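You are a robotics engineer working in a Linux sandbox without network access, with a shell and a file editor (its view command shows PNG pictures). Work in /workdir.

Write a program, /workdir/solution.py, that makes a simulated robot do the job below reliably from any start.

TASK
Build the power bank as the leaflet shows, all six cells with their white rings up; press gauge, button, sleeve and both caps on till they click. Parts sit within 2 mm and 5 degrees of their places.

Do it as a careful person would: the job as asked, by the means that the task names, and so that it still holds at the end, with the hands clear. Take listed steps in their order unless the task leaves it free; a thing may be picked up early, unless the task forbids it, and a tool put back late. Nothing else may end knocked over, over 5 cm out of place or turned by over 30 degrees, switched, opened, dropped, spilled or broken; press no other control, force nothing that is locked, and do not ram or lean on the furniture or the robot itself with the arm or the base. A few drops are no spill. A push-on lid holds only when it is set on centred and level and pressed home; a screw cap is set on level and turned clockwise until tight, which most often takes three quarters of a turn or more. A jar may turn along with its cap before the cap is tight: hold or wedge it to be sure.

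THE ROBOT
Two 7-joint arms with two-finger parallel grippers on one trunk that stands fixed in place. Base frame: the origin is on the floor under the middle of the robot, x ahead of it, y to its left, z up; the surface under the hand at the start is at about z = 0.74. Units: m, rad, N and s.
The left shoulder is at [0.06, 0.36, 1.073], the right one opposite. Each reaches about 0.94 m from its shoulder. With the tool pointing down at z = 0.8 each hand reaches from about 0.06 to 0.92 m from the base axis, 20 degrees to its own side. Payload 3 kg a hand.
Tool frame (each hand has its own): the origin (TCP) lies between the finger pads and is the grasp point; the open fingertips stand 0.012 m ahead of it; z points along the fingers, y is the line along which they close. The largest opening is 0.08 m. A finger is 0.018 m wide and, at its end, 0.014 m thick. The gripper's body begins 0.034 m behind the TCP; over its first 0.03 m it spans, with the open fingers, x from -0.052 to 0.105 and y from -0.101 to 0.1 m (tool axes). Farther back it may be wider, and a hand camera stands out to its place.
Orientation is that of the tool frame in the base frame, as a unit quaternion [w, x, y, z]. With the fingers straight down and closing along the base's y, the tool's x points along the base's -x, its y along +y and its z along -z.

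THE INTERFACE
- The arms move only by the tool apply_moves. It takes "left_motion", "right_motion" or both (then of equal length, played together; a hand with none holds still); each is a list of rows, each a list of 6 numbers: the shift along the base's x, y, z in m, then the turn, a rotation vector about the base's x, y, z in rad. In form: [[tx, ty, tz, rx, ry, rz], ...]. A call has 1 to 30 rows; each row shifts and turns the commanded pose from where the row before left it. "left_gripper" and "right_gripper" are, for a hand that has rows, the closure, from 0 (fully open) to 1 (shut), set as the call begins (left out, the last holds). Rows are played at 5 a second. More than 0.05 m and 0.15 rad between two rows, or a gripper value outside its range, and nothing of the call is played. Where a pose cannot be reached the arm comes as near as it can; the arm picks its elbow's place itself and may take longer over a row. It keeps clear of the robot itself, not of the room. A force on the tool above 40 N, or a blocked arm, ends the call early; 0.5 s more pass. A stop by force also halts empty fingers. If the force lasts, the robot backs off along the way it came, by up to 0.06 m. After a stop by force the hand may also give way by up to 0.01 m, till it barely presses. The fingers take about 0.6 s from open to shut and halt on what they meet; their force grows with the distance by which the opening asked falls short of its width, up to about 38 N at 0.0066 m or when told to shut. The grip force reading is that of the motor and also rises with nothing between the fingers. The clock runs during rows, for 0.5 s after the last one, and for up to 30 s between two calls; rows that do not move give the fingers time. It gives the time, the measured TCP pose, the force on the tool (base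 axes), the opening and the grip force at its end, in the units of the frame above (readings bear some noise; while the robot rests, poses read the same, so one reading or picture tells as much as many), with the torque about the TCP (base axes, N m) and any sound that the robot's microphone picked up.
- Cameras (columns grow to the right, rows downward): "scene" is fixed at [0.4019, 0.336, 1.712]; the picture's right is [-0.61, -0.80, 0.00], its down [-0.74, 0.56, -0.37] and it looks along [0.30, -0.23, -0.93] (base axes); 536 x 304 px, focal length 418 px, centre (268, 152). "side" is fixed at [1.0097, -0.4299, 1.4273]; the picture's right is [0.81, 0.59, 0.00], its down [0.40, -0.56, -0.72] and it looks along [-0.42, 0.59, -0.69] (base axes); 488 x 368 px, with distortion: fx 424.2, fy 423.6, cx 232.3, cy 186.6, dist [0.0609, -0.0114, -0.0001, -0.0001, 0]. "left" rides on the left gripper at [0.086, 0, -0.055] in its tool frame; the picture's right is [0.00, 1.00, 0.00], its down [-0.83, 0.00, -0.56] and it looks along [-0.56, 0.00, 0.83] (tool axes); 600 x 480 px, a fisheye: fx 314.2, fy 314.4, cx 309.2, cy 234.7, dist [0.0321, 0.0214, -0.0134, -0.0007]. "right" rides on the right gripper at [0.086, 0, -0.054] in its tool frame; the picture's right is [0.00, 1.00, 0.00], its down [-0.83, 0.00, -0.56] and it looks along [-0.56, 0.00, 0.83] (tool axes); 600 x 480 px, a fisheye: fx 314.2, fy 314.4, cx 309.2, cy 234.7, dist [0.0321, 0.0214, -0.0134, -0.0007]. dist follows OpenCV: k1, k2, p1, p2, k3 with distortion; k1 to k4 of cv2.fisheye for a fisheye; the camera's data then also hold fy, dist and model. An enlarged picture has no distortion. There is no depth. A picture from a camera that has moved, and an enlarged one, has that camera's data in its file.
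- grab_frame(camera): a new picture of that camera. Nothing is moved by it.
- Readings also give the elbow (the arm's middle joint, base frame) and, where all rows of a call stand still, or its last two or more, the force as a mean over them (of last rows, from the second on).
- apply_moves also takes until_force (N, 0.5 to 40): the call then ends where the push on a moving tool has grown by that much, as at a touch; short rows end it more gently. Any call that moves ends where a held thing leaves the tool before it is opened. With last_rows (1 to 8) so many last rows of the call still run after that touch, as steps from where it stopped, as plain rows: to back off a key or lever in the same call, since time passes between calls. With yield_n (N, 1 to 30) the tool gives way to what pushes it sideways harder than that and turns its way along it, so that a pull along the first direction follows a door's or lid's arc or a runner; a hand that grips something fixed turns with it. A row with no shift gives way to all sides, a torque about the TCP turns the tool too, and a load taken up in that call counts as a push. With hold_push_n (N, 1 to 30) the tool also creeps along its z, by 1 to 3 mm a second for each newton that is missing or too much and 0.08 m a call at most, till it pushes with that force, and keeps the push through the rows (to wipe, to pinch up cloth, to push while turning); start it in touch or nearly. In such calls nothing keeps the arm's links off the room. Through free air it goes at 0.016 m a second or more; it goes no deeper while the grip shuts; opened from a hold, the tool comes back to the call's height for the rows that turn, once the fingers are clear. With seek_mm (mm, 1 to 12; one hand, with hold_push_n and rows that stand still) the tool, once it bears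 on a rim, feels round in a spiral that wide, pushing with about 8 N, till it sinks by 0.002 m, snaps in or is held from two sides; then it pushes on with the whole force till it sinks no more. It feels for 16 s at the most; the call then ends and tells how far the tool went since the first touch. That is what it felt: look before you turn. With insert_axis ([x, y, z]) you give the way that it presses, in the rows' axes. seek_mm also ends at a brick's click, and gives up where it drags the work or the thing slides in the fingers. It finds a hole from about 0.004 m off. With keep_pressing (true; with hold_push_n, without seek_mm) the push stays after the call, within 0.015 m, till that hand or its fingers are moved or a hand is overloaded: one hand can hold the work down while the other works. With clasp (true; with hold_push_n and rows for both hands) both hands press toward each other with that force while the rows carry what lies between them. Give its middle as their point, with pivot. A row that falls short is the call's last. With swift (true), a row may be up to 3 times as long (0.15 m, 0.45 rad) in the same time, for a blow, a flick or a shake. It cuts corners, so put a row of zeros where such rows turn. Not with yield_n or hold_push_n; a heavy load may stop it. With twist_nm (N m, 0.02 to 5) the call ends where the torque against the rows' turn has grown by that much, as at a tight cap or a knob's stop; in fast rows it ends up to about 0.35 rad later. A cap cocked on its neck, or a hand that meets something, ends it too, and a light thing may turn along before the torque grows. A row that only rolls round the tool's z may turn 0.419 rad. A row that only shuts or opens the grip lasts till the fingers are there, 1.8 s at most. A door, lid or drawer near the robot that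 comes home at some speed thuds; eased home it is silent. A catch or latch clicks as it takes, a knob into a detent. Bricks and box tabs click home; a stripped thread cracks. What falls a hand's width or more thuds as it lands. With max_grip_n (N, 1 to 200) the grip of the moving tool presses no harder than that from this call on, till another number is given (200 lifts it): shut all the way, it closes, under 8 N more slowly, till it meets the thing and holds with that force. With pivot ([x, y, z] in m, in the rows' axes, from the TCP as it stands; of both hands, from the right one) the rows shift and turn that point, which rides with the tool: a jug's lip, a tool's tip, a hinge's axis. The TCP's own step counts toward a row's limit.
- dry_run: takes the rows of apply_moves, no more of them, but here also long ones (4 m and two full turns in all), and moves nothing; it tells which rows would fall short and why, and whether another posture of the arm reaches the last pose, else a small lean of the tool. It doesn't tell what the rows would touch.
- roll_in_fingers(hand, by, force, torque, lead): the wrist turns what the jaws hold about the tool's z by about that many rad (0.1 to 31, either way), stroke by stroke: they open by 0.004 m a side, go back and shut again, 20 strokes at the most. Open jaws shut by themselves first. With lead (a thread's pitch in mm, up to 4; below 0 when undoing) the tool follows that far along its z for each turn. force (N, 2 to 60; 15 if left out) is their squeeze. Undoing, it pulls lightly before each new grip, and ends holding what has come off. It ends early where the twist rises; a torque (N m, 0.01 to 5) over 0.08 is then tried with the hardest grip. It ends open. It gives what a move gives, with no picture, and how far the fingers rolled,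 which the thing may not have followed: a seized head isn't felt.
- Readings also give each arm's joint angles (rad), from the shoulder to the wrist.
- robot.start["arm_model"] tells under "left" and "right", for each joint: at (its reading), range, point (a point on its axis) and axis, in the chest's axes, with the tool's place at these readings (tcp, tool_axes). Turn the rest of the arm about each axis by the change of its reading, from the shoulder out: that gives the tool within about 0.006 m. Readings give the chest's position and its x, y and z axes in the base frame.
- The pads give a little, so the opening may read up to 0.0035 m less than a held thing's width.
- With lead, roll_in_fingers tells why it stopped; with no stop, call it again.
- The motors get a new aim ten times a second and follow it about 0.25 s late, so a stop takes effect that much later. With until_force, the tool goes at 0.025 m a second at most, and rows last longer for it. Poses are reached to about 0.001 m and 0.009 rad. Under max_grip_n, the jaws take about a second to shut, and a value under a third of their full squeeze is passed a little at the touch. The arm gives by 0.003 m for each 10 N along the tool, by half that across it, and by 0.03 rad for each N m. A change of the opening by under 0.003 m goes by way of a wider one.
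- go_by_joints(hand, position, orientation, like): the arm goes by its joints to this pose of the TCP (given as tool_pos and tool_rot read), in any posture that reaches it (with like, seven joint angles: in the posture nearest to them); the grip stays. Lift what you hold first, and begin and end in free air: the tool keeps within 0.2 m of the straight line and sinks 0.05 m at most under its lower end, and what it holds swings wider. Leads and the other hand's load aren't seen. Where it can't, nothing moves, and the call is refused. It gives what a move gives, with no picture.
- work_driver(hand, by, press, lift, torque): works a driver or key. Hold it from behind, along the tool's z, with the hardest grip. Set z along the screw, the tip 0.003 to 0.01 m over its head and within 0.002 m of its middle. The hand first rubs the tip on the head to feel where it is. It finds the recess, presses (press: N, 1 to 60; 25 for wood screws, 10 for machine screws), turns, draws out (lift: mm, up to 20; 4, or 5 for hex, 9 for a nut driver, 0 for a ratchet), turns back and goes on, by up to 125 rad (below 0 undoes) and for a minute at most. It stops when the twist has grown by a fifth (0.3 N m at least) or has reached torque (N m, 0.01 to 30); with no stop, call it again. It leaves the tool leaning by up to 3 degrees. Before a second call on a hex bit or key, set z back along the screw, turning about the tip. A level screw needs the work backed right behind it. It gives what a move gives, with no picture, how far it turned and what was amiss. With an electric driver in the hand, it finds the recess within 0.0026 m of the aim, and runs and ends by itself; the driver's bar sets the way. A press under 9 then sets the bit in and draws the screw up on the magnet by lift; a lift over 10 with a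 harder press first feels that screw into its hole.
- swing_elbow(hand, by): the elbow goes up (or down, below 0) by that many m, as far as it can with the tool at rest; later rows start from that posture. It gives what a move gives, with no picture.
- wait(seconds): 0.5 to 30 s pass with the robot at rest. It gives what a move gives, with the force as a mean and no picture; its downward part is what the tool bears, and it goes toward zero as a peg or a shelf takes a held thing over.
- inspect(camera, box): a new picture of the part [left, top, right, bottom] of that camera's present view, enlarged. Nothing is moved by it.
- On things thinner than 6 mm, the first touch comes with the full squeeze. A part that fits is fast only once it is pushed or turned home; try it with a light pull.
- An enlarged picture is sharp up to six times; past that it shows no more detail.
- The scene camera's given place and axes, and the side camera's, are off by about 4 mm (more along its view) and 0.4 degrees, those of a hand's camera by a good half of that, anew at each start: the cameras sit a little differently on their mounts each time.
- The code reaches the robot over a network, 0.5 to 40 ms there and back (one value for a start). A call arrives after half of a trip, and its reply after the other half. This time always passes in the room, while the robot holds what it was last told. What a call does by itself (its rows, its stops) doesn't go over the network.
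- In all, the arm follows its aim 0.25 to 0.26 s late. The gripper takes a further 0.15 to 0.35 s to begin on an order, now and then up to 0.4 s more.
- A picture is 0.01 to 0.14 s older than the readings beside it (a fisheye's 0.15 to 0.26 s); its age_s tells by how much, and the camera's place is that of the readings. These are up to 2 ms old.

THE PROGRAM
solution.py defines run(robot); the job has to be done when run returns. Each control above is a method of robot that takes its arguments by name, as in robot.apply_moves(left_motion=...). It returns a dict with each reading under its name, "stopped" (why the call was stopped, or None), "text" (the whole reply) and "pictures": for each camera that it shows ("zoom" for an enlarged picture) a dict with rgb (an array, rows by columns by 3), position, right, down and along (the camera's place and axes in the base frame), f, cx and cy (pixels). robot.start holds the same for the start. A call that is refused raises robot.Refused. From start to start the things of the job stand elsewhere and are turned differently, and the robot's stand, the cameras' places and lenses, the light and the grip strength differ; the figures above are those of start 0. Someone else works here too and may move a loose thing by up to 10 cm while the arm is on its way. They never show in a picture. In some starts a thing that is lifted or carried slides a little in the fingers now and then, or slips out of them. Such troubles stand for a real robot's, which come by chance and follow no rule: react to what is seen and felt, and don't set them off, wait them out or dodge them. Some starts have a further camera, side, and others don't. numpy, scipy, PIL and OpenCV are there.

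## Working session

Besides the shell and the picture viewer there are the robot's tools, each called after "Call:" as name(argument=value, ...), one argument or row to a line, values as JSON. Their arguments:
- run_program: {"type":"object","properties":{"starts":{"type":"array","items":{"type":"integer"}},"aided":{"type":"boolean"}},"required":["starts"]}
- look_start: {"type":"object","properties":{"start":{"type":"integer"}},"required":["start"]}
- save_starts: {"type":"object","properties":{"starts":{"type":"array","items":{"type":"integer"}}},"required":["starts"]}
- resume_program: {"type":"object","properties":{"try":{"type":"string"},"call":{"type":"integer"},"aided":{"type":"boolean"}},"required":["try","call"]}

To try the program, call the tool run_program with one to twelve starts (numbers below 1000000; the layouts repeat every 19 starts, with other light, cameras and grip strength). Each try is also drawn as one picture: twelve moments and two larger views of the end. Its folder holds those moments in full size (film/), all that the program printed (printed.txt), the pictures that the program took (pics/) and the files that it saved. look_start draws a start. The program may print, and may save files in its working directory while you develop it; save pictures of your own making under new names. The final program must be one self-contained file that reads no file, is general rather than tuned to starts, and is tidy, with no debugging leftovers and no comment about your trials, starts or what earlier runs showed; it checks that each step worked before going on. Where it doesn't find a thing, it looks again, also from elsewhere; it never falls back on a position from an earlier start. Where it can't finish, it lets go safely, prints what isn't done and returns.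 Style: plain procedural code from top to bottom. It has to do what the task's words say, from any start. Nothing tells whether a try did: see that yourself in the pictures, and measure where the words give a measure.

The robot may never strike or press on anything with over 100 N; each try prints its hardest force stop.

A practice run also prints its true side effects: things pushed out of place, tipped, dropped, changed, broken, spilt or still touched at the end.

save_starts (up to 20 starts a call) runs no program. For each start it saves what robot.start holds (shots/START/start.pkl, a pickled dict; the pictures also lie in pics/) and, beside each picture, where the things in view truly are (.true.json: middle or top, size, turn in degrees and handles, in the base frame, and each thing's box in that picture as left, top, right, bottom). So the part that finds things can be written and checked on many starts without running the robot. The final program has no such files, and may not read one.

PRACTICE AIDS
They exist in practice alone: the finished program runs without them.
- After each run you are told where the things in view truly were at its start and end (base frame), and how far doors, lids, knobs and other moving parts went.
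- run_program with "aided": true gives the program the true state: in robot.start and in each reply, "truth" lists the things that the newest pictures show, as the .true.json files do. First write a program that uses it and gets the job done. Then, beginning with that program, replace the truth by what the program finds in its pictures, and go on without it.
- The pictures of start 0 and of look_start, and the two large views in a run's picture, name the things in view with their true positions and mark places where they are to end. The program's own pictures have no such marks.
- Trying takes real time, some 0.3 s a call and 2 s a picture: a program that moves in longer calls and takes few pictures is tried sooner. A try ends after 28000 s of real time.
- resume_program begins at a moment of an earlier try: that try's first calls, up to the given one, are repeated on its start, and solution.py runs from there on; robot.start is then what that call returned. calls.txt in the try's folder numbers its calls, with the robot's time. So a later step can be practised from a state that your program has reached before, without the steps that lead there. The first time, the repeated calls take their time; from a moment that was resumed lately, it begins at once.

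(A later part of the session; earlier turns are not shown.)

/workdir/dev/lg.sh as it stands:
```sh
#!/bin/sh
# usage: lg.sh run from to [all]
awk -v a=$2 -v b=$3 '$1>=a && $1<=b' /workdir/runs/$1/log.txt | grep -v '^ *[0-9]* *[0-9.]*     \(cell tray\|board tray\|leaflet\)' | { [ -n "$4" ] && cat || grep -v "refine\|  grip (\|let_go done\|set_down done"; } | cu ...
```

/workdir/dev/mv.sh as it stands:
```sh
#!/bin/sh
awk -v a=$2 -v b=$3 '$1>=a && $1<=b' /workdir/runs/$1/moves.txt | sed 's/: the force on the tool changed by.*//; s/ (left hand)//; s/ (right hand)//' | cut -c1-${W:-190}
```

Call:
run_program(
  starts=[38,39,40,41,42,43,44,45,46,47,48,49],
  aided=true,
)

```text
start 38: the program ran to its end; ended at 693 s after 380 calls; force stops 0; side effects: none; picture: runs/024_start38/film.png
truly, at the start (base frame, m): case foot middle [0.766, 0.156, 0.745], turned -105.0 degrees; green contact board middle [0.785, 0.255, 0.755], turned -90.0 degrees; grey cell spacer middle [0.662, 0.203, 0.75], turned 123.0 degrees; red cell spacer middle [0.839, 0.408, 0.753], turned -96.0 degrees; round cell middle [0.836, 0.164, 0.772], turned 121.0 degrees; round cell middle [0.804, 0.336, 0.777], turned 125.0 degrees; round cell middle [0.867, 0.334, 0.769], turned 69.0 degrees; round cell middle [0.678, 0.477, 0.772], turned -52.0 degrees; round cell middle [0.618, 0.431, 0.777], turned 89.0 degrees; round cell middle [0.636, 0.134, 0.772], turned -62.0 degrees; yellow contact board middle [0.625, 0.052, 0.755], turned -90.0 degrees; blue power board middle [0.587, -0.125, 0.751], turned 158.0 degrees; charge gauge middle [0.742, -0.187, 0.745], turned -71.0 degrees; orange button middle [0.687, -0.184, 0.745], turned 44.0 degrees; case sleeve middle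 [0.816, 0.068, 0.784], turned 4.0 degrees; top cap middle [0.832, -0.111, 0.748], turned 77.0 degrees
truly, at the end (base frame, m): case foot middle [0.705, -0.064, 0.75], turned -120.0 degrees; green contact board middle [0.708, -0.06, 0.753], turned 58.0 degrees; grey cell spacer middle [0.662, 0.203, 0.75], turned 123.0 degrees; red cell spacer middle [0.839, 0.408, 0.753], turned -96.0 degrees; round cell middle [0.836, 0.164, 0.772], turned 121.0 degrees; round cell middle [0.804, 0.336, 0.777], turned 125.0 degrees; round cell middle [0.867, 0.334, 0.769], turned 69.0 degrees; round cell middle [0.678, 0.477, 0.772], turned -52.0 degrees; round cell middle [0.618, 0.431, 0.777], turned 89.0 degrees; round cell middle [0.636, 0.134, 0.772], turned -62.0 degrees; yellow contact board middle [0.625, 0.052, 0.755], turned -90.0 degrees; blue power board middle [0.587, -0.125, 0.751], turned 158.0 degrees; charge gauge middle [0.742, -0.187, 0.745], turned -71.0 degrees; orange button middle [0.687, -0.184, 0.745], turned 44.0 degrees; case sleeve middle [0.816, 0.068, 0.784], turned 4.0 degrees; top cap middle [0.832, -0.111, 0.748], turned 77.0 degrees
Trouble with the green: the green is not between the fingers.
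Trouble with the green: the green is not between the fingers.
Trouble with the green: there is no way to take the green.
Trouble with the green: there is no way to take the green.
Trouble with the green: there is no way to take the green.
Trouble with the green: there is no way to take the green.
Trouble with the green: there is no way to take the green.
Not done: green, grey, cell, cell, cell, cell, cell, cell, red, yellow, blue, gauge, button, sleeve, top cap, dust cap.

start 39: the program ran to its end; ended at 1256 s after 796 calls; force stops 0; side effects: none; picture: runs/024_start39/film.png
truly, at the start (base frame, m): case foot middle [0.61, 0.195, 0.745], turned 64.0 degrees; green contact board middle [0.785, 0.305, 0.755], turned -90.0 degrees; grey cell spacer middle [0.613, 0.535, 0.746], turned -130.0 degrees; red cell spacer middle [0.856, 0.51, 0.751], turned 104.0 degrees; round cell middle [0.554, 0.126, 0.772], turned -89.0 degrees; round cell middle [0.773, 0.231, 0.772], turned -156.0 degrees; round cell middle [0.715, 0.303, 0.777], turned 80.0 degrees; round cell middle [0.77, 0.55, 0.772], turned -80.0 degrees; round cell middle [0.934, 0.455, 0.772], turned 98.0 degrees; round cell middle [0.651, 0.29, 0.777], turned 54.0 degrees; yellow contact board middle [0.635, 0.095, 0.755], turned -90.0 degrees; blue power board middle [0.705, 0.225, 0.746], turned 111.0 degrees; charge gauge middle [0.687, -0.086, 0.75], turned 73.0 degrees; orange button middle [0.718, 0.114, 0.75], turned 162.0 degrees; case sleeve middle [0.914, -0.076, 0.78], turned 103.0 degrees; top cap middle [0.799, 0.127, 0.749], turned -18.0 degrees
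truly, at the end (base frame, m): case foot middle [0.726, -0.004, 0.75], turned -179.0 degrees; green contact board middle [0.726, -0.004, 0.75], turned 1.0 degrees; grey cell spacer middle [0.726, -0.004, 0.756], turned -179.0 degrees; red cell spacer middle [0.856, 0.51, 0.751], turned 104.0 degrees; round cell middle [0.646, 0.08, 0.786], turned -123.0 degrees; round cell middle [0.736, -0.004, 0.784], turned -146.0 degrees; round cell middle [0.633, -0.077, 0.777], turned 99.0 degrees; round cell middle [0.715, -0.005, 0.784], turned -90.0 degrees; round cell middle [0.934, 0.455, 0.772], turned 98.0 degrees; round cell middle [0.604, 0.006, 0.777], turned 2.0 degrees; yellow contact board middle [0.666, 0.036, 0.746], turned -87.0 degrees; blue power board middle [0.705, 0.225, 0.746], turned 111.0 degrees; charge gauge middle [0.701, -0.104, 0.75], turned 76.0 degrees; orange button middle [0.72, 0.097, 0.75], turned 166.0 degrees; case sleeve middle [0.914, -0.076, 0.78], turned 103.0 degrees; top cap middle [0.8, 0.115, 0.749], turned -15.0 degrees
Trouble with the grey: the grey doesn't go in.
While clearing the hands: the left arm was stopped: stopped in row 7 (left hand): the force on the tool changed by as much as was asked; the commanded pose now lies on the row's line, as far along as the tool got.
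While clearing the hands: the left arm was stopped: stopped in row 7 (left hand): the force on the tool changed by as much as was asked; the commanded pose now lies on the row's line, as far along as the tool got.
While clearing the hands: the left arm was stopped: stopped in row 7 (left hand): the force on the tool changed by as much as was asked; the commanded pose now lies on the row's line, as far along as the tool got.
Trouble with the cell: the cell has slid in the fingers.
Trouble with the cell: the cell has slid in the fingers.
Trouble with the cell: the cell has slid in the fingers.
Trouble with the cell: the cell has slid in the fingers.
Trouble with the cell: the cell has slid in the fingers.
Trouble with the cell: the cell has slid in the fingers.
Trouble with the cell: the cell is not between the fingers.
Not done: cell, cell, cell, cell, red, yellow, blue, gauge, button, sleeve, top cap, dust cap.

start 40: the program ran to its end; ended at 1702 s after 1104 calls; force stops 0; side effects: none; picture: runs/024_start40/film.png
truly, at the start (base frame, m): case foot middle [0.779, 0.15, 0.745], turned -85.0 degrees; green contact board middle [0.785, 0.255, 0.755], turned -90.0 degrees; grey cell spacer middle [0.785, 0.332, 0.751], turned -90.0 degrees; red cell spacer middle [0.771, 0.42, 0.753], turned -137.0 degrees; round cell middle [0.693, 0.125, 0.772], turned -117.0 degrees; round cell middle [0.616, 0.478, 0.772], turned 15.0 degrees; round cell middle [0.87, 0.287, 0.77], turned -89.0 degrees; round cell middle [0.583, 0.226, 0.777], turned -101.0 degrees; round cell middle [0.795, 0.492, 0.772], turned 33.0 degrees; round cell middle [0.655, 0.334, 0.777], turned -95.0 degrees; yellow contact board middle [0.635, 0.045, 0.755],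 turned -90.0 degrees; blue power board middle [0.717, 0.229, 0.751], turned -1.0 degrees; charge gauge middle [0.838, -0.106, 0.75], turned 170.0 degrees; orange button middle [0.566, -0.016, 0.745], turned 91.0 degrees; case sleeve middle [0.734, -0.015, 0.785], turned -32.0 degrees; top cap middle [0.704, -0.201, 0.744], turned -78.0 degrees
truly, at the end (base frame, m): case foot middle [0.67, -0.102, 0.75], turned 0.0 degrees; green contact board middle [0.67, -0.101, 0.75], turned -180.0 degrees; grey cell spacer middle [0.67, -0.102, 0.756], turned 180.0 degrees; red cell spacer middle [0.669, -0.102, 0.817], turned 180.0 degrees; round cell middle [0.659, -0.081, 0.784], turned 168.0 degrees; round cell middle [0.659, -0.102, 0.784], turned 6.0 degrees; round cell middle [0.68, -0.102, 0.784], turned -96.0 degrees; round cell middle [0.68, -0.081, 0.784], turned -58.0 degrees; round cell middle [0.68, -0.123, 0.784], turned -21.0 degrees; round cell middle [0.659, -0.123, 0.784], turned -94.0 degrees; yellow contact board middle [0.669, -0.103, 0.819], turned 180.0 degrees; blue power board middle [0.669, -0.102, 0.826], turned 0.0 degrees; charge gauge middle [0.669, -0.102, 0.826], turned 180.0 degrees; orange button middle [0.669, -0.125, 0.829], turned 162.0 degrees; case sleeve middle [0.67, -0.101, 0.789], turned 0.0 degrees; top cap middle [0.67, -0.102, 0.83], turned 0.0 degrees
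Trouble with the cell: the cell has slid in the fingers.
Trouble with the cell: the cell has slid in the fingers.
Trouble with the cell: the cell has slid in the fingers.
Trouble with the cell: the cell has slid in the fingers.
Trouble with the cell: the cell has slid in the fingers.
Trouble with the gauge: the right arm was stopped: stopped in row 9 (right hand): the force on the tool changed by as much as was asked; the commanded pose now lies on the row's line, as far along as the tool got.
Trouble with the gauge: the gauge has slid in the fingers.
Trouble with the dust cap: the dust cap doesn't go in.
limit

start 41: the program ran to its end; ended at 1452 s after 942 calls; force stops 0; side effects: none; picture: runs/024_start41/film.png
truly, at the start (base frame, m): case foot middle [0.797, 0.149, 0.745], turned -100.0 degrees; green contact board middle [0.785, 0.255, 0.755], turned -90.0 degrees; grey cell spacer middle [0.762, 0.465, 0.749], turned -174.0 degrees; red cell spacer middle [0.585, 0.481, 0.751], turned -146.0 degrees; round cell middle [0.684, 0.154, 0.772], turned -135.0 degrees; round cell middle [0.557, 0.239, 0.772], turned 45.0 degrees; round cell middle [0.883, 0.452, 0.772], turned -125.0 degrees; round cell middle [0.606, 0.198, 0.772], turned -43.0 degrees; round cell middle [0.553, 0.34, 0.772], turned -92.0 degrees; round cell middle [0.707, 0.495, 0.772], turned -25.0 degrees; yellow contact board middle [0.635, 0.045, 0.755], turned -90.0 degrees; blue power board middle [0.788, -0.124, 0.76], turned 125.0 degrees; charge gauge middle [0.724, -0.155, 0.748], turned 47.0 degrees; orange button middle [0.55, -0.044, 0.745], turned 123.0 degrees; case sleeve middle [0.612, 0.128, 0.78], turned 176.0 degrees; top cap middle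 [0.62, -0.111, 0.749], turned 125.0 degrees
truly, at the end (base frame, m): case foot middle [0.729, -0.048, 0.75], turned -120.0 degrees; green contact board middle [0.729, -0.048, 0.75], turned -120.0 degrees; grey cell spacer middle [0.729, -0.048, 0.756], turned 60.0 degrees; red cell spacer middle [0.585, 0.481, 0.751], turned -146.0 degrees; round cell middle [0.735, -0.039, 0.784], turned 117.0 degrees; round cell middle [0.724, -0.057, 0.784], turned -58.0 degrees; round cell middle [0.599, -0.068, 0.777], turned -118.0 degrees; round cell middle [0.752, -0.05, 0.784], turned -17.0 degrees; round cell middle [0.742, -0.069, 0.784], turned -42.0 degrees; round cell middle [0.716, -0.029, 0.784], turned -69.0 degrees; yellow contact board middle [0.635, 0.045, 0.755], turned -90.0 degrees; blue power board middle [0.79, -0.124, 0.76], turned 126.0 degrees; charge gauge middle [0.724, -0.156, 0.748], turned 46.0 degrees; orange button middle [0.55, -0.044, 0.745], turned 123.0 degrees; case sleeve middle [0.612, 0.128, 0.78], turned 176.0 degrees; top cap middle [0.62, -0.111, 0.749], turned 125.0 degrees
Trouble with the cell: the cell has slid in the fingers.
Trouble with the cell: the cell has slid in the fingers.
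Trouble with the cell: the left arm was stopped: stopped in row 9 (left hand): the force on the tool changed by as much as was asked; the commanded pose now lies on the row's line, as far along as the tool got.
Trouble with the cell: the cell has slid in the fingers.
Trouble with the cell: the cell has slid in the fingers.
Trouble with the cell: the cell has slid in the fingers.
While clearing the hands: the right arm was stopped: stopped in row 8 (right hand): the force on the tool changed by as much as was asked; the commanded pose now lies on the row's line, as far along as the tool got.
While clearing the hands: the right arm was stopped: stopped in row 7 (right hand): the force on the tool changed by as much as was asked; the commanded pose now lies on the row's line, as far along as the tool got.
Trouble with the cell: the cell has slid in the fingers.
Trouble with the cell: the cell has slid in the fingers.
Trouble with the cell: the cell has slid in the fingers.
Not done: cell, red, yellow, blue, gauge, button, sleeve, top cap, dust cap.

start 42: the program ran to its end; ended at 861 s after 519 calls; force stops 0; side effects: none; picture: runs/024_start42/film.png
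truly, at the start (base frame, m): case foot middle [0.809, 0.166, 0.745], turned -89.0 degrees; green contact board middle [0.785, 0.255, 0.755], turned -90.0 degrees; grey cell spacer middle [0.786, 0.513, 0.746], turned 72.0 degrees; red cell spacer middle [0.709, 0.428, 0.753], turned -120.0 degrees; round cell middle [0.583, 0.507, 0.772], turned 124.0 degrees; round cell middle [0.648, 0.151, 0.772], turned 68.0 degrees; round cell middle [0.723, 0.307, 0.777], turned -12.0 degrees; round cell middle [0.587, 0.291, 0.777], turned -167.0 degrees; round cell middle [0.819, 0.41, 0.777], turned -74.0 degrees; round cell middle [0.934, 0.398, 0.772], turned -137.0 degrees; yellow contact board middle [0.651, 0.067, 0.755], turned -92.0 degrees; blue power board middle [0.632, -0.116, 0.76], turned 11.0 degrees; charge gauge middle [0.78, 0.016, 0.75], turned -111.0 degrees; orange button middle [0.83, -0.087, 0.75], turned -22.0 degrees; case sleeve middle [0.716, -0.194, 0.78], turned 180.0 degrees; top cap middle [0.595, -0.107, 0.747], turned -133.0 degrees
truly, at the end (base frame, m): case foot middle [0.715, -0.001, 0.75], turned 90.0 degrees; green contact board middle [0.785, 0.255, 0.755], turned -90.0 degrees; grey cell spacer middle [0.786, 0.513, 0.746], turned 72.0 degrees; red cell spacer middle [0.709, 0.428, 0.753], turned -120.0 degrees; round cell middle [0.583, 0.507, 0.772], turned 124.0 degrees; round cell middle [0.648, 0.151, 0.772], turned 68.0 degrees; round cell middle [0.723, 0.307, 0.777], turned -12.0 degrees; round cell middle [0.587, 0.291, 0.777], turned -167.0 degrees; round cell middle [0.819, 0.41, 0.777], turned -74.0 degrees; round cell middle [0.934, 0.398, 0.772], turned -137.0 degrees; yellow contact board middle [0.649, 0.067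, 0.755], turned -92.0 degrees; blue power board middle [0.63, -0.116, 0.76], turned 11.0 degrees; charge gauge middle [0.778, 0.016, 0.75], turned -111.0 degrees; orange button middle [0.828, -0.087, 0.75], turned -21.0 degrees; case sleeve middle [0.716, -0.194, 0.78], turned 180.0 degrees; top cap middle [0.593, -0.107, 0.747], turned -133.0 degrees
Trouble with the foot: the left arm was stopped: stopped in row 7 (left hand): the force on the tool changed by as much as was asked; the commanded pose now lies on the row's line, as far along as the tool got.
Trouble with the foot: the left arm was stopped: stopped in row 8 (left hand): the force on the tool changed by as much as was asked; the commanded pose now lies on the row's line, as far along as the tool got.
Trouble with the foot: the left arm was stopped: stopped in row 7 (left hand): the force on the tool changed by as much as was asked; the commanded pose now lies on the row's line, as far along as the tool got.
Trouble with the foot: the left arm was stopped: stopped in row 7 (left hand): the force on the tool changed by as much as was asked; the commanded pose now lies on the row's line, as far along as the tool got.
Trouble with the foot: the left arm was stopped: stopped in row 7 (left hand): the force on the tool changed by as much as was asked; the commanded pose now lies on the row's line, as far along as the tool got.
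Trouble with the foot: the left arm was stopped: stopped in row 7 (left hand): the force on the tool changed by as much as was asked; the commanded pose now lies on the row's line, as far along as the tool got.
Trouble with the foot: the right arm was stopped: stopped in row 7 (right hand): the force on the tool changed by as much as was asked; the commanded pose now lies on the row's line, as far along as the tool got.
Not done: foot, green, grey, cell, cell, cell, cell, cell, cell, red, yellow, blue, gauge, button, sleeve, top cap, dust cap.

start 43: the program ran to its end; ended at 1649 s after 1058 calls; force stops 1, the hardest at 40 N; side effects: none; picture: runs/024_start43/film.png
truly, at the start (base frame, m): case foot middle [0.684, 0.165, 0.745], turned -75.0 degrees; green contact board middle [0.785, 0.255, 0.755], turned -90.0 degrees; grey cell spacer middle [0.754, 0.349, 0.751], turned 39.0 degrees; red cell spacer middle [0.845, 0.41, 0.752], turned 0.0 degrees; round cell middle [0.808, 0.116, 0.772], turned 37.0 degrees; round cell middle [0.64, 0.265, 0.777], turned 51.0 degrees; round cell middle [0.606, 0.164, 0.772], turned -166.0 degrees; round cell middle [0.72, 0.25, 0.777], turned -23.0 degrees; round cell middle [0.794, 0.175, 0.772], turned -61.0 degrees; round cell middle [0.73, 0.473, 0.772], turned -17.0 degrees; yellow contact board middle [0.636, 0.045, 0.755], turned -90.0 degrees; blue power board middle [0.582, 0.068, 0.756], turned -130.0 degrees; charge gauge middle [0.692, 0.105, 0.745], turned 166.0 degrees; orange button middle [0.596, -0.2, 0.745], turned 11.0 degrees; case sleeve middle [0.787, -0.176, 0.783], turned 86.0 degrees; top cap middle [0.765, -0.035, 0.749], turned -123.0 degrees
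truly, at the end (base frame, m): case foot middle [0.617, 0.156, 0.745], turned 150.0 degrees; green contact board middle [0.617, 0.157, 0.745], turned 150.0 degrees; grey cell spacer middle [0.617, 0.156, 0.751], turned 150.0 degrees; red cell spacer middle [0.616, 0.156, 0.812], turned -30.0 degrees; round cell middle [0.618, 0.179, 0.779], turned -16.0 degrees; round cell middle [0.608, 0.161, 0.779], turned 42.0 degrees; round cell middle [0.636, 0.169, 0.779], turned -60.0 degrees; round cell middle [0.626, 0.151, 0.779], turned -38.0 degrees; round cell middle [0.597, 0.143, 0.779], turned -18.0 degrees; round cell middle [0.615, 0.133, 0.779], turned -29.0 degrees; yellow contact board middle [0.616, 0.156, 0.814], turned 150.0 degrees; blue power board middle [0.616, 0.156, 0.821], turned 150.0 degrees; charge gauge middle [0.616, 0.156, 0.821], turned 149.0 degrees; orange button middle [0.628, 0.176, 0.824], turned 123.0 degrees; case sleeve middle [0.617, 0.156, 0.784], turned 150.0 degrees; top cap middle [0.617, 0.156, 0.824], turned 150.0 degrees
Trouble with the green: there is no way to take the green.
Trouble with the cell: the cell has slid in the fingers.
Trouble with the cell: the cell has slid in the fingers.
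Trouble with the cell: the cell has slid in the fingers.
Trouble with the cell: the cell has slid in the fingers.
Trouble with the cell: the cell has slid in the fingers.
Trouble with the cell: the cell has slid in the fingers.
Trouble with the cell: the cell has slid in the fingers.
limit

start 44: the program ran to its end; ended at 714 s after 408 calls; force stops 0; side effects: none; picture: runs/024_start44/film.png
truly, at the start (base frame, m): case foot middle [0.758, 0.145, 0.745], turned -113.0 degrees; green contact board middle [0.785, 0.255, 0.755], turned -90.0 degrees; grey cell spacer middle [0.785, 0.332, 0.751], turned -90.0 degrees; red cell spacer middle [0.807, 0.436, 0.753], turned 77.0 degrees; round cell middle [0.553, 0.367, 0.772], turned -81.0 degrees; round cell middle [0.683, 0.503, 0.772], turned -15.0 degrees; round cell middle [0.615, 0.168, 0.772], turned -178.0 degrees; round cell middle [0.683, 0.119, 0.772], turned -121.0 degrees; round cell middle [0.715, 0.485, 0.749], turned 174.0 degrees; round cell middle [0.723, 0.345, 0.777], turned 140.0 degrees; yellow contact board middle [0.635, 0.045, 0.755], turned -90.0 degrees; blue power board middle [0.635, 0.033, 0.761], turned 18.0 degrees; charge gauge middle [0.856, -0.005, 0.746], turned 66.0 degrees; orange button middle [0.571, -0.076, 0.745], turned -115.0 degrees; case sleeve middle [0.862, -0.16, 0.783], turned 76.0 degrees; top cap middle [0.759, -0.04, 0.749], turned -141.0 degrees
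truly, at the end (base frame, m): case foot middle [0.691, -0.099, 0.75], turned -105.0 degrees; green contact board middle [0.699, -0.068, 0.753], turned -105.0 degrees; grey cell spacer middle [0.785, 0.332, 0.751], turned -90.0 degrees; red cell spacer middle [0.807, 0.436, 0.753], turned 76.0 degrees; round cell middle [0.553, 0.367, 0.772], turned -81.0 degrees; round cell middle [0.683, 0.503, 0.772], turned -15.0 degrees; round cell middle [0.615, 0.168, 0.772], turned -178.0 degrees; round cell middle [0.683, 0.119, 0.772], turned -121.0 degrees; round cell middle [0.715, 0.485, 0.749], turned 174.0 degrees; round cell middle [0.723, 0.345, 0.777], turned 140.0 degrees; yellow contact board middle [0.635, 0.045, 0.755], turned -90.0 degrees; blue power board middle [0.635, 0.033, 0.761], turned 18.0 degrees; charge gauge middle [0.856, -0.005, 0.746], turned 66.0 degrees; orange button middle [0.571, -0.076, 0.745], turned -115.0 degrees; case sleeve middle [0.862, -0.16, 0.783], turned 76.0 degrees; top cap middle [0.759, -0.04, 0.749], turned -141.0 degrees
Trouble with the green: the green is not between the fingers.
Trouble with the green: the fingers missed the green.
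Trouble with the green: the green is not between the fingers.
Trouble with the green: the green is not between the fingers.
Trouble with the green: there is no way to take the green.
Trouble with the green: there is no way to take the green.
Trouble with the green: there is no way to take the green.
Not done: green, grey, cell, cell, cell, cell, cell, cell, red, yellow, blue, gauge, button, sleeve, top cap, dust cap.

start 45: the program ran to its end; ended at 1217 s after 789 calls; force stops 0; side effects: none; picture: runs/024_start45/film.png
truly, at the start (base frame, m): case foot middle [0.747, 0.168, 0.745], turned -99.0 degrees; green contact board middle [0.785, 0.255, 0.755], turned -90.0 degrees; grey cell spacer middle [0.756, 0.336, 0.751], turned -145.0 degrees; red cell spacer middle [0.734, 0.504, 0.748], turned 91.0 degrees; round cell middle [0.786, 0.432, 0.777], turned 75.0 degrees; round cell middle [0.724, 0.234, 0.777], turned -10.0 degrees; round cell middle [0.602, 0.475, 0.772], turned -120.0 degrees; round cell middle [0.605, 0.22, 0.777], turned 34.0 degrees; round cell middle [0.873, 0.398, 0.772], turned 15.0 degrees; round cell middle [0.665, 0.218, 0.777], turned 21.0 degrees; yellow contact board middle [0.635, 0.045, 0.755], turned -90.0 degrees; blue power board middle [0.628, 0.118, 0.756], turned -47.0 degrees; charge gauge middle [0.552, 0.1, 0.745], turned -119.0 degrees; orange button middle [0.924, -0.185, 0.745], turned 165.0 degrees; case sleeve middle [0.712, -0.183, 0.783], turned 20.0 degrees; top cap middle [0.644, 0.113, 0.747], turned 161.0 degrees
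truly, at the end (base frame, m): case foot middle [0.638, -0.103, 0.75], turned 2.0 degrees; green contact board middle [0.638, -0.103, 0.75], turned -178.0 degrees; grey cell spacer middle [0.638, -0.103, 0.756], turned -178.0 degrees; red cell spacer middle [0.637, -0.103, 0.817], turned 2.0 degrees; round cell middle [0.628, -0.124, 0.784], turned -19.0 degrees; round cell middle [0.626, -0.083, 0.784], turned -96.0 degrees; round cell middle [0.647, -0.082, 0.784], turned -88.0 degrees; round cell middle [0.648, -0.103, 0.784], turned 49.0 degrees; round cell middle [0.648, -0.124, 0.784], turned -11.0 degrees; round cell middle [0.627, -0.104, 0.784], turned 35.0 degrees; yellow contact board middle [0.663, -0.152, 0.754], turned 135.0 degrees; blue power board middle [0.628, 0.118, 0.756], turned -47.0 degrees; charge gauge middle [0.552, 0.1, 0.745], turned -119.0 degrees; orange button middle [0.924, -0.185, 0.745], turned 165.0 degrees; case sleeve middle [0.766, 0.012, 0.785], turned 120.0 degrees; top cap middle [0.644, 0.113, 0.747], turned 161.0 degrees
Trouble with the cell: the cell has slid in the fingers.
Trouble with the yellow: the yellow is not between the fingers.
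Trouble with the yellow: the yellow is not where it was.
Trouble with the yellow: the yellow is not where it was.
Trouble with the yellow: the yellow is not where it was.
Trouble with the yellow: the yellow is not where it was.
Trouble with the yellow: the yellow is not where it was.
Trouble with the yellow: the yellow was not found.
Not done: yellow, blue, gauge, button, sleeve, top cap, dust cap.

start 46: the program ran to its end; ended at 1319 s after 939 calls; force stops 2, the hardest at 40 N; side effects: none; picture: runs/024_start46/film.png
truly, at the start (base frame, m): case foot middle [0.806, 0.15, 0.745], turned 109.0 degrees; green contact board middle [0.785, 0.255, 0.755], turned -90.0 degrees; grey cell spacer middle [0.737, 0.323, 0.751], turned -85.0 degrees; red cell spacer middle [0.79, 0.519, 0.748], turned 9.0 degrees; round cell middle [0.669, 0.435, 0.777], turned 19.0 degrees; round cell middle [0.721, 0.228, 0.777], turned 61.0 degrees; round cell middle [0.787, 0.399, 0.777], turned -69.0 degrees; round cell middle [0.696, 0.189, 0.772], turned -97.0 degrees; round cell middle [0.627, 0.51, 0.772], turned 19.0 degrees; round cell middle [0.574, 0.14, 0.772], turned -155.0 degrees; yellow contact board middle [0.622, 0.04, 0.755], turned -88.0 degrees; blue power board middle [0.64, 0.143, 0.746], turned -167.0 degrees; charge gauge middle [0.594, -0.213, 0.745], turned -62.0 degrees; orange button middle [0.584, 0.181, 0.745], turned 123.0 degrees; case sleeve middle [0.751, -0.214, 0.78], turned 75.0 degrees; top cap middle [0.701, -0.086, 0.749], turned -35.0 degrees
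truly, at the end (base frame, m): case foot middle [0.612, -0.09, 0.75], turned 0.0 degrees; green contact board middle [0.613, -0.089, 0.75], turned 1.0 degrees; grey cell spacer middle [0.613, -0.089, 0.756], turned -180.0 degrees; red cell spacer middle [0.613, -0.089, 0.817], turned -179.0 degrees; round cell middle [0.623, -0.089, 0.784], turned 12.0 degrees; round cell middle [0.623, -0.068, 0.784], turned 124.0 degrees; round cell middle [0.602, -0.068, 0.784], turned -157.0 degrees; round cell middle [0.624, -0.11, 0.784], turned -124.0 degrees; round cell middle [0.603, -0.089, 0.784], turned 12.0 degrees; round cell middle [0.602, -0.11, 0.784], turned 127.0 degrees; yellow contact board middle [0.614, -0.089, 0.819], turned -179.0 degrees; blue power board middle [0.608, -0.088, 0.83], turned -179.0 degrees; charge gauge middle [0.607, -0.088, 0.831], turned 0.0 degrees; orange button middle [0.606, -0.065, 0.835], turned 156.0 degrees; case sleeve middle [0.612, -0.09, 0.79], turned -179.0 degrees; top cap middle [0.714, 0.01, 0.749], turned 90.0 degrees
Trouble with the grey: the grey has slid in the fingers.
Trouble with the cell: the cell has slid in the fingers.
Trouble with the top cap: the top cap doesn't sit right.
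Trouble with the top cap: the power bank is not where it was.
limit

start 47: the program ran to its end; ended at 1696 s after 1108 calls; force stops 0; side effects: none; picture: runs/024_start47/film.png
truly, at the start (base frame, m): case foot middle [0.78, 0.176, 0.745], turned -103.0 degrees; green contact board middle [0.79, 0.27, 0.755], turned -92.0 degrees; grey cell spacer middle [0.773, 0.327, 0.751], turned 86.0 degrees; red cell spacer middle [0.853, 0.431, 0.753], turned -152.0 degrees; round cell middle [0.673, 0.182, 0.772], turned 94.0 degrees; round cell middle [0.552, 0.349, 0.772], turned -22.0 degrees; round cell middle [0.779, 0.424, 0.777], turned 79.0 degrees; round cell middle [0.675, 0.134, 0.772], turned -129.0 degrees; round cell middle [0.713, 0.5, 0.772], turned 6.0 degrees; round cell middle [0.601, 0.186, 0.772], turned 75.0 degrees; yellow contact board middle [0.635, 0.045, 0.755], turned -90.0 degrees; blue power board middle [0.577, -0.163, 0.749], turned 50.0 degrees; charge gauge middle [0.884, -0.116, 0.745], turned 49.0 degrees; orange button middle [0.699, 0.001, 0.75], turned -45.0 degrees; case sleeve middle [0.734, -0.089, 0.785], turned -134.0 degrees; top cap middle [0.754, 0.069, 0.749], turned -2.0 degrees
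truly, at the end (base frame, m): case foot middle [0.787, 0.168, 0.745], turned 45.0 degrees; green contact board middle [0.788, 0.168, 0.745], turned 45.0 degrees; grey cell spacer middle [0.787, 0.168, 0.751], turned 45.0 degrees; red cell spacer middle [0.787, 0.168, 0.812], turned -136.0 degrees; round cell middle [0.809, 0.16, 0.779], turned 114.0 degrees; round cell middle [0.78, 0.16, 0.779], turned 25.0 degrees; round cell middle [0.765, 0.175, 0.779], turned 41.0 degrees; round cell middle [0.78, 0.19, 0.779], turned 171.0 degrees; round cell middle [0.794, 0.175, 0.779], turned 32.0 degrees; round cell middle [0.794, 0.145, 0.779], turned 55.0 degrees; yellow contact board middle [0.787, 0.168, 0.814], turned -136.0 degrees; blue power board middle [0.787, 0.168, 0.821], turned 45.0 degrees; charge gauge middle [0.787, 0.168, 0.821], turned -136.0 degrees; orange button middle [0.599, -0.029, 0.75], turned -14.0 degrees; case sleeve middle [0.734, -0.089, 0.785], turned -134.0 degrees; top cap middle [0.754, 0.069, 0.749], turned -2.0 degrees
Trouble with the cell: the cell has slid in the fingers.
Trouble with the cell: the cell has slid in the fingers.
Trouble with the blue: the blue doesn't go in.
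Trouble with the gauge: the left arm was stopped: stopped in row 7 (left hand): the force on the tool changed by as much as was asked; the commanded pose now lies on the row's line, as far along as the tool got.
Trouble with the gauge: the right arm was stopped: stopped in row 7 (right hand): the force on the tool changed by as much as was asked; the commanded pose now lies on the row's line, as far along as the tool got.
Trouble with the gauge: the left arm was stopped: stopped in row 7 (left hand): the force on the tool changed by as much as was asked; the commanded pose now lies on the row's line, as far along as the tool got.
Trouble with the gauge: the right arm was stopped: stopped in row 7 (right hand): the force on the tool changed by as much as was asked; the commanded pose now lies on the row's line, as far along as the tool got.
Trouble with the gauge: the left arm was stopped: stopped in row 7 (left hand): the force on the tool changed by as much as was asked; the commanded pose now lies on the row's line, as far along as the tool got.
Trouble with the button: the button has slid in the fingers.
Trouble with the button: the left arm was stopped: stopped in row 6 (left hand): the force on the tool changed by as much as was asked; the commanded pose now lies on the row's line, as far along as the tool got.
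Trouble with the button: the left arm fell short.
limit

start 48: the program ran to its end; ended at 1419 s after 998 calls; force stops 1, the hardest at 44 N; side effects: none; picture: runs/024_start48/film.png
truly, at the start (base frame, m): case foot middle [0.782, 0.205, 0.745], turned -18.0 degrees; green contact board middle [0.785, 0.305, 0.755], turned -90.0 degrees; grey cell spacer middle [0.823, 0.386, 0.751], turned -2.0 degrees; red cell spacer middle [0.688, 0.551, 0.748], turned -113.0 degrees; round cell middle [0.944, 0.486, 0.772], turned 178.0 degrees; round cell middle [0.622, 0.505, 0.772], turned -130.0 degrees; round cell middle [0.571, 0.52, 0.772], turned 135.0 degrees; round cell middle [0.627, 0.188, 0.772], turned 128.0 degrees; round cell middle [0.583, 0.428, 0.777], turned -19.0 degrees; round cell middle [0.642, 0.289, 0.777], turned 163.0 degrees; yellow contact board middle [0.635, 0.095, 0.755], turned -90.0 degrees; blue power board middle [0.604, -0.131, 0.749], turned -50.0 degrees; charge gauge middle [0.691, 0.198, 0.745], turned 81.0 degrees; orange button middle [0.648, -0.119, 0.745], turned 113.0 degrees; case sleeve middle [0.804, 0.062, 0.785], turned 50.0 degrees; top cap middle [0.73, -0.128, 0.746], turned 9.0 degrees
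truly, at the end (base frame, m): case foot middle [0.714, -0.056, 0.75], turned -135.0 degrees; green contact board middle [0.715, -0.056, 0.75], turned -135.0 degrees; grey cell spacer middle [0.729, -0.057, 0.776], turned 29.0 degrees; red cell spacer middle [0.733, 0.04, 0.769], turned 77.0 degrees; round cell middle [0.757, -0.013, 0.755], turned 166.0 degrees; round cell middle [0.738, -0.017, 0.76], turned -2.0 degrees; round cell middle [0.751, -0.012, 0.772], turned 173.0 degrees; round cell middle [0.71, -0.005, 0.762], turned 179.0 degrees; round cell middle [0.854, 0.004, 0.749], turned -171.0 degrees; round cell middle [0.726, -0.001, 0.772], turned 176.0 degrees; yellow contact board middle [0.733, 0.042, 0.768], turned -103.0 degrees; blue power board middle [0.734, 0.048, 0.767], turned 77.0 degrees; charge gauge middle [0.735, 0.073, 0.752], turned -101.0 degrees; orange button middle [0.713, 0.057, 0.766], turned -22.0 degrees; case sleeve middle [0.729, 0.051, 0.771], turned 122.0 degrees; top cap middle [0.641, 0.193, 0.744], turned -40.0 degrees
Trouble with the cell: the cell has slid in the fingers.
Trouble with the cell: the cell has slid in the fingers.
Trouble with the cell: the cell has slid in the fingers.
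Trouble with the cell: the cell has slid in the fingers.
Trouble with the top cap: the top cap doesn't sit right.
Trouble with the top cap: the power bank is not where it was.
While clearing the hands: the right arm was stopped: stopped in row 5 (right hand): the force on the tool passed its limit at 44 N (the readings are from after the stop); the commanded pose is now the measured one.
While clearing the hands: the right arm was stopped: stopped in row 5 (right hand): the force on the tool changed by as much as was asked; the commanded pose now lies on the row's line, as far along as the tool got.
While clearing the hands: the right arm was stopped: stopped in row 4 (right hand): the force on the tool changed by as much as was asked; the commanded pose now lies on the row's line, as far along as the tool got.
limit

start 49: the program ran to its end; ended at 1588 s after 1125 calls; force stops 2, the hardest at 40 N; side effects: none; picture: runs/024_start49/film.png
truly, at the start (base frame, m): case foot middle [0.71, 0.161, 0.745], turned 49.0 degrees; green contact board middle [0.784, 0.269, 0.755], turned -91.0 degrees; grey cell spacer middle [0.6, 0.465, 0.75], turned -29.0 degrees; red cell spacer middle [0.831, 0.426, 0.753], turned -112.0 degrees; round cell middle [0.693, 0.457, 0.777], turned 60.0 degrees; round cell middle [0.55, 0.297, 0.772], turned 177.0 degrees; round cell middle [0.646, 0.361, 0.777], turned -115.0 degrees; round cell middle [0.794, 0.52, 0.772], turned 87.0 degrees; round cell middle [0.678, 0.246, 0.777], turned -104.0 degrees; round cell middle [0.753, 0.368, 0.777], turned 118.0 degrees; yellow contact board middle [0.635, 0.045, 0.755], turned -90.0 degrees; blue power board middle [0.611, 0.199, 0.749], turned -148.0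 degrees; charge gauge middle [0.753, -0.194, 0.745], turned -45.0 degrees; orange button middle [0.759, -0.135, 0.75], turned -108.0 degrees; case sleeve middle [0.756, -0.059, 0.785], turned -76.0 degrees; top cap middle [0.78, 0.04, 0.749], turned -90.0 degrees
truly, at the end (base frame, m): case foot middle [0.702, 0.145, 0.745], turned 61.0 degrees; green contact board middle [0.703, 0.145, 0.745], turned 61.0 degrees; grey cell spacer middle [0.703, 0.145, 0.751], turned 61.0 degrees; red cell spacer middle [0.702, 0.145, 0.812], turned -119.0 degrees; round cell middle [0.697, 0.136, 0.779], turned 134.0 degrees; round cell middle [0.689, 0.164, 0.779], turned 170.0 degrees; round cell middle [0.716, 0.126, 0.779], turned 162.0 degrees; round cell middle [0.679, 0.146, 0.779], turned 95.0 degrees; round cell middle [0.726, 0.144, 0.779], turned -125.0 degrees; round cell middle [0.708, 0.154, 0.779], turned -177.0 degrees; yellow contact board middle [0.702, 0.145, 0.814], turned -119.0 degrees; blue power board middle [0.702, 0.145, 0.821], turned -119.0 degrees; charge gauge middle [0.702, 0.145, 0.821], turned 61.0 degrees; orange button middle [0.682, 0.156, 0.824], turned -116.0 degrees; case sleeve middle [0.703, 0.145, 0.785], turned -119.0 degrees; top cap middle [0.703, 0.145, 0.825], turned -119.0 degrees
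Trouble with the grey: the grey has moved.
Trouble with the grey: the grey has moved.
Trouble with the cell: the cell has slid in the fingers.
Trouble with the cell: the cell has slid in the fingers.
Trouble with the cell: the cell has slid in the fingers.
Trouble with the gauge: the gauge has slid in the fingers.
Trouble with the top cap: the top cap doesn't sit right.
limit
```

```bash
cd /workdir; for s in 43 40; do grep -n "has slid" runs/024_start$s/log.txt | head -3; done; n=$(grep "has slid" runs/024_start43/log.txt | head -1 | awk '{print $1}'); dev/lg.sh 024_start43 $((n-22)) $((n+3)) all; dev/mv.sh 024_start43 $((n-16)) $((n+3))
```

```text
214: 326  508.6     TROUBLE in aim the cell has slid in the fingers
216: 326  508.6   TROUBLE in insert the cell has slid in the fingers
218: 326  508.6 >> Trouble with the cell: the cell has slid in the fingers.
159: 263  395.4     TROUBLE in aim the cell has slid in the fingers
161: 263  395.4   TROUBLE in insert the cell has slid in the fingers
163: 263  395.4 >> Trouble with the cell: the cell has slid in the fingers.
 305  484.1   feel_in done 
 307  487.5   let_go done 
 311  490.6     refine foot+green+grey+cell [308, 311]  s=0.53 n=2112 (618.09 156.29 740.09) yaw -30.11 tilt 0.03
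 311  490.6     refine cell [308, 311] STEADY s=0.52 n=331 (627.43 150.52 746.75) yaw -30.07 tilt 0.06
 311  490.6     refine cell [308, 311] ASKEW s=0.54 n=327 (626.36 151.75 746.94) yaw -30.07 tilt 1.36
 311  490.6   SITS_RIGHT cell (627.43 150.52 746.75) yaw -30.07 tilt 0.06 err [ 0.4 -0.5  0.2] yaw 7.9 T0 flat True 1.0s
 311  490.6 INSERT cell (627.43 150.52 746.75) yaw -30.07 tilt 0.06 err [ 0.4 -0.5  0.2] yaw 7.9 T0 flat  2.5s
 311  490.6 >> The cell is in place.
 311  490.6 ==== STEP 4 cell real 1234
 311  490.6 PLAN cell : cell left seat cost -0.2 from (640.82 263.57 745.01) yaw -11.44 tilt 0.00 to (609.03 161.43 746.73) yaw 149.93 tilt 0.04 w 18 m 0.006 tool (642.77 263.17 806.01) yaw 
 315  494.5   refine cell [315] NEAR s=0.94 n=179 (639.97 264.65 744.63) yaw -11.17 tilt 0.08
 315  494.5   refine cell [315] LEVEL s=0.94 n=179 (639.86 264.62 745.00) yaw -15.03 tilt 0.02
 315  494.5 EXAMINE cell (639.86 264.62 745.00) yaw -15.03 tilt 0.02 err [-0.1 -0.4  0.5] yaw -66.0 T0 flat  0.1s
 315  494.5 PLAN cell : cell left seat cost -0.2 from (639.86 264.62 745.00) yaw -15.03 tilt 0.02 to (609.03 161.43 746.73) yaw 149.93 tilt 0.04 w 18 m 0.006 tool (641.79 264.08 806.00) yaw 
 319  497.3   refine cell [315, 319] NEAR s=0.61 n=351 (639.97 264.66 745.23) yaw -15.03 tilt 0.13
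 319  497.3   refine cell [315, 319] LEVEL s=0.61 n=349 (639.92 264.67 745.01) yaw -15.00 tilt 0.01
 319  497.3   refine cell [319] STEADY s=0.80 n=170 (640.30 264.96 744.99) yaw -15.05 tilt 0.02
 323  504.2 TAKE cell (644.05 263.55 757.09) yaw 165.05 tilt 0.10 err [ 5.  -1.5 -0.5] yaw -65.9 T0 flat  0.4s
 326  508.6       refine cell [326]  s=0.52 n=139 (658.38 131.02 818.02) yaw 149.86 tilt 0.50
 326  508.6       refine cell [326] SLID s=0.51 n=139 (658.32 131.07 818.12) yaw 149.85 tilt 0.47
 326  508.6     grip (2.60 -0.39 61.01) yaw 180.00 tilt 0.44
 326  508.6     TROUBLE in aim the cell has slid in the fingers
 326  508.6   AIM cell (658.38 131.02 818.02) yaw 149.86 tilt 0.50 err [ 1.6 -0.8 -0.5] yaw -66.1 T1 flat  0.3s
 326  508.6   TROUBLE in insert the cell has slid in the fingers
 326  508.6 INSERT cell (658.38 131.02 818.02) yaw 149.86 tilt 0.50 err [ 1.6 -0.8 -0.5] yaw -66.1 T1 flat  0.4s
 326  508.6 >> Trouble with the cell: the cell has slid in the fingers.
 310  490.6 l move<travel<go_over<sits_right 7 (670.20 124.10 902.20) yaw -30.27 tilt 0.26 F [ 1.4 -0.5 -0.2] gap 24.1/0 q1.1 stops so far: 1, the hardest at 40 N
 314  494.5 l move<travel<go_over 8 (691.10 253.20 900.80) yaw -11.36 tilt 0.26 F [-1.3 -1.9  0.1] gap 30.3/0 q1.0 stops so far: 1, the hardest at 40 N
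 318  497.3 l move<travel<take 7 (642.30 264.30 831.40) yaw -14.95 tilt 0.16 F [ 0.  -0.1  0.5] gap 30.3/0 q1.0 stops so far: 1, the hardest at 40 N
 320  499.9 l move<take 9 (641.80 264.10 807.30) yaw -14.95 tilt 0.16 F [0.5 0.  0. ] gap 30.3/0 q1.0 stops so far: 1, the hardest at 40 N
 321  500.8 l settle<take 2 (642.90 264.40 806.10) yaw -14.95 tilt 0.16 F [-0.5 -0.6  0.3] gap 30.3/0 q1.0 stops so far: 1, the hardest at 40 N
 322  502.7 l take 5 (642.90 264.50 806.10) yaw -14.95 tilt 0.16 F [ 0.   0.6 -0.9] gap 17.2/42 q1.0 stops so far: 1, the hardest at 40 N
 323  504.2 l move<take 5 (642.70 263.80 818.20) yaw -14.95 tilt 0.16 F [-0.1  0.  -0.3] gap 17.2/41 q1.0 stops so far: 1, the hardest at 40 N
 324  505.4 l move<travel<go_over<aim 3 (642.70 263.60 832.80) yaw -14.95 tilt 0.16 F [ 0.1  0.5 -0.9] gap 17.2/41 q1.0 stops so far: 1, the hardest at 40 N
 325  508.6 l move<travel<go_over<aim 13 (660.50 130.30 879.10) yaw -30.13 tilt 0.23 F [-0.3  0.1  0.2] gap 17.2/41 q1.1 stops so far: 1, the hardest at 40 N
 327  510.4 l move<free_hand<clear_hands 5 (660.70 130.50 893.40) yaw -30.13 tilt 0.23 F [-0.2  0.2 -0.9] gap 17.2/41 q1.1 stops so far: 1, the hardest at 40 N
 329  513.4 l move<travel<set_down<free_hand 10 (703.90 2.90 831.80) yaw -30.13 tilt 0.46 F [-0.9 -0.4 -0.2] gap 17.2/41 q1.0 stops so far: 1, the hardest at 40 N
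```

```bash
cd /workdir; n=$(grep "was stopped" runs/024_start42/log.txt | head -1 | awk '{print $1}'); dev/lg.sh 024_start42 $((n-18)) $((n+3)) ; dev/mv.sh 024_start42 $((n-12)) $((n+8)); grep -h END runs/024*/log.txt
```

```text
  56   89.2 EXAMINE foot (810.81 168.05 737.35) yaw 91.87 tilt 1.81 err [ 1.9  1.9 -2.6] yaw 0.9 T0   0.8s
  56   89.2 PLAN foot : foot left stage cost 2.4 from (810.81 168.05 737.35) yaw 91.87 tilt 1.81 to (705.75 -35.25 744.99) yaw 60.00 tilt 0.00 w 48 m 0.003 tool (805.70 167.41 754.82) yaw 1.
  64  101.8 TAKE foot (809.85 165.84 751.53) yaw 91.38 tilt 0.11 err [-0.2 -0.2  0.5] yaw 0.4 T0 flat  0.6s
  69  109.8   TROUBLE in set_down the left arm was stopped: stopped in row 7 (left hand): the force on the tool changed by as much as was asked; the commanded pose now lies on the row's line
  69  109.8 >> Trouble with the foot: the left arm was stopped: stopped in row 7 (left hand): the force on the tool changed by as much as was asked; the commanded pose now lies on the row's 
  59   94.9 l move<travel<take 16 (805.40 166.20 771.00) yaw 1.72 tilt 6.87 F [0.3 0.4 0.7] gap 54.0/0 q0.3 
  61   97.3 l move<take 7 (804.00 165.60 758.80) yaw 1.84 tilt 7.46 F [0.1 0.3 0.1] gap 54.0/0 q0.2 
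  62   98.3 l settle<take 2 (803.90 165.90 757.70) yaw 1.84 tilt 7.46 F [ 0.4 -0.5  0.2] gap 54.0/0 q0.2 
  63  100.2 l take 5 (803.90 165.80 757.70) yaw 1.38 tilt 8.03 F [ 0.3  0.2 -0.6] gap 47.0/36 q0.2 
  64  101.8 l move<take 5 (804.10 165.70 769.10) yaw 1.38 tilt 8.03 F [-0.1  0.6 -0.2] gap 47.0/36 q0.2 
  65  103.0 l move<travel<set_down 3 (803.40 164.90 786.30) yaw 1.38 tilt 8.03 F [ 0.7 -0.9 -0.3] gap 47.0/36 q0.2 
  66  106.4 l move<travel<set_down 14 (701.00 -32.10 787.00) yaw -29.97 tilt 7.94 F [ 0.6  0.5 -0.7] gap 47.0/36 q0.4 
  67  107.5 l move<travel<set_down 3 (701.10 -32.10 782.60) yaw -29.86 tilt 7.91 F [ 0.4  1.  -0.4] gap 47.0/36 q0.4 
  69  109.8 l move<set_down 9 (701.00 -31.50 771.90) yaw -29.86 tilt 8.35 F [ 0.1 -0.1 -1.7] gap 47.0/36 q0.4 stopped in row 7
  70  111.4 l move<free_hand<clear_hands 5 (700.30 -31.40 786.50) yaw -29.86 tilt 8.35 F [-0.9 -0.4 -1.4] gap 47.0/36 q0.4 
  72  113.3 l move<travel<set_down<free_hand 4 (713.00 1.50 787.70) yaw -29.86 tilt 8.46 F [ 0.1 -0.8  0.4] gap 47.0/36 q0.4 
  73  114.5 l move<travel<set_down<free_hand 3 (713.00 1.60 782.10) yaw -29.86 tilt 8.35 F [-0.4 -0.2  0. ] gap 47.0/36 q0.4 
  75  117.1 l move<set_down<free_hand<clear_hands 9 (713.10 2.80 767.00) yaw -30.44 tilt 7.70 F [ 1.2  0.5 -0.9] gap 47.0/36 q0.4 
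  76  118.7 l lower<set_down<free_hand<clear_hands 11 (712.60 1.70 764.90) yaw -30.44 tilt 7.70 F [-0.8  0.4 -0.4] gap 47.0/36 q0.4 stopped in row 5
  77  120.6 l let_go<set_down<free_hand<clear_hands 5 (711.70 1.90 765.00) yaw -30.44 tilt 7.70 F [-0.1  0.7 -0.6] gap 59.8/0 q0.4 
 380  692.8 END real 1883
 796 1256.2 END real 2710
1104 1702.3 END real 3532
 942 1451.6 END real 3053
 519  861.3 END real 1971
1058 1649.1 END real 3368
 408  713.8 END real 1901
 789 1216.8 END real 2722
 939 1319.4 END real 3407
1108 1695.7 END real 3434
 998 1418.8 END real 3506
1125 1587.8 END real 3914
```

```bash
cd /workdir; grep -h "stopped in row" runs/024_start42/moves.txt | grep -v "lower<" | cut -c1-170; head -24 runs/024_start42/log.txt | cut -c1-150; ls runs/024_start42/v | head -20
```

```text
  69  109.8 l move<set_down 9 (701.00 -31.50 771.90) yaw -29.86 tilt 8.35 F [ 0.1 -0.1 -1.7] gap 47.0/36 q0.4 stopped in row 7 (left hand): the force on the tool changed 
 143  227.8 l move<set_down 9 (703.70 -33.10 771.50) yaw -29.86 tilt 8.03 F [-1.   0.1  0.2] gap 46.7/36 q0.5 stopped in row 8 (left hand): the force on the tool changed 
 222  362.4 l move<set_down 9 (704.60 -35.00 771.90) yaw -29.97 tilt 6.79 F [-0.2 -0.6 -0.4] gap 47.1/35 q0.6 stopped in row 7 (left hand): the force on the tool changed 
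 299  486.0 l move<set_down 9 (703.40 -33.40 771.40) yaw -30.44 tilt 7.37 F [1.1 0.1 1. ] gap 46.7/36 q0.7 stopped in row 7 (left hand): the force on the tool changed by 
 373  613.0 l move<set_down 9 (703.70 -34.10 771.70) yaw -30.08 tilt 7.70 F [0.5 0.2 0.6] gap 46.7/36 q0.4 stopped in row 7 (left hand): the force on the tool changed by 
 439  730.1 l move<take 7 (715.20 1.60 766.40) yaw -89.59 tilt 7.30 F [-0.1 -0.8  0.6] gap 59.7/0 q0.4 stopped in row 7 (left hand): the force on the tool changed by as m
 508  843.0 r move<set_down 9 (702.80 -36.30 770.70) yaw -0.11 tilt 0.98 F [0.2 0.3 0.2] gap 46.6/35 q0.3 stopped in row 7 (right hand): the force on the tool changed by 
   3    1.6 refine fingers [2, 3]  s=0.84 n=200 (-1.09 0.91 1.13) yaw 0.02 tilt 0.21
   6    4.6 refine fingers [5, 6]  s=0.95 n=200 (-0.05 -2.45 1.97) yaw -0.08 tilt 0.05
  48   48.6 SURVEY 41s 20
  48   48.6     cell tray (709.54 329.86 740.00) yaw 0.10 tilt 0.02 0.67
  48   48.6     board tray (723.20 -10.83 739.99) yaw -2.25 tilt 0.01 0.41
  48   48.6     leaflet (954.59 150.43 868.58) yaw -89.92 tilt 58.99 0.55
  48   48.6     sleeve (716.72 -193.84 739.99) yaw -0.23 tilt 0.00 1.22
  48   48.6     cell (648.30 150.56 740.01) yaw 5.87 tilt 0.00 1.23
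  48   48.6     cell (934.09 397.99 740.01) yaw 2.15 tilt 0.00 1.20
  48   48.6     cell (818.89 410.12 745.04) yaw 1.22 tilt 0.00 1.19
  48   48.6     cell (722.98 306.94 745.01) yaw 2.23 tilt 0.00 1.12
  48   48.6     cell (583.51 506.78 739.99) yaw -7.93 tilt 0.01 1.12
  48   48.6     cell (587.09 290.66 744.96) yaw -3.34 tilt 0.01 1.10
  48   48.6     red (709.03 427.84 745.00) yaw 60.13 tilt 0.00 1.21
  48   48.6     blue (633.15 -115.14 751.82) yaw 10.53 tilt 6.17 0.85
  48   48.6     yellow (651.10 67.22 754.01) yaw 87.74 tilt 0.00 1.41
  48   48.6     green (784.97 255.06 754.02) yaw 90.05 tilt 0.00 1.38
  48   48.6     button (830.60 -87.08 744.77) yaw 3.18 tilt 0.00 0.94
  48   48.6     grey (786.38 512.65 740.00) yaw 71.66 tilt 0.00 0.61
  48   48.6     foot (809.15 165.91 740.00) yaw 91.54 tilt 0.00 0.70
  48   48.6     top cap (595.09 -105.98 741.10) yaw -133.73 tilt 6.10 0.24
  48   48.6     gauge (779.55 16.19 745.15) yaw 68.21 tilt 5.60 0.69
  48   48.6     dust cap (726.49 154.40 740.00) yaw 17.85 tilt 0.00 0.71
  48   48.6 ==== STEP 0 foot real 338
0002_examine_foot.jpg
0002_examine_foot.pkl
0003_examine_foot.jpg
0003_examine_foot.pkl
0005_examine_foot.jpg
0005_examine_foot.pkl
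0006_examine_foot.jpg
0006_examine_foot.pkl
0053_examine_foot.jpg
0053_examine_foot.pkl
0056_examine_foot.jpg
0056_examine_foot.pkl
0060_take_foot.jpg
0060_take_foot.pkl
0068_examine_foot.jpg
0068_examine_foot.pkl
0074_examine_foot.jpg
0074_examine_foot.pkl
0128_examine_foot.jpg
0128_examine_foot.pkl
```

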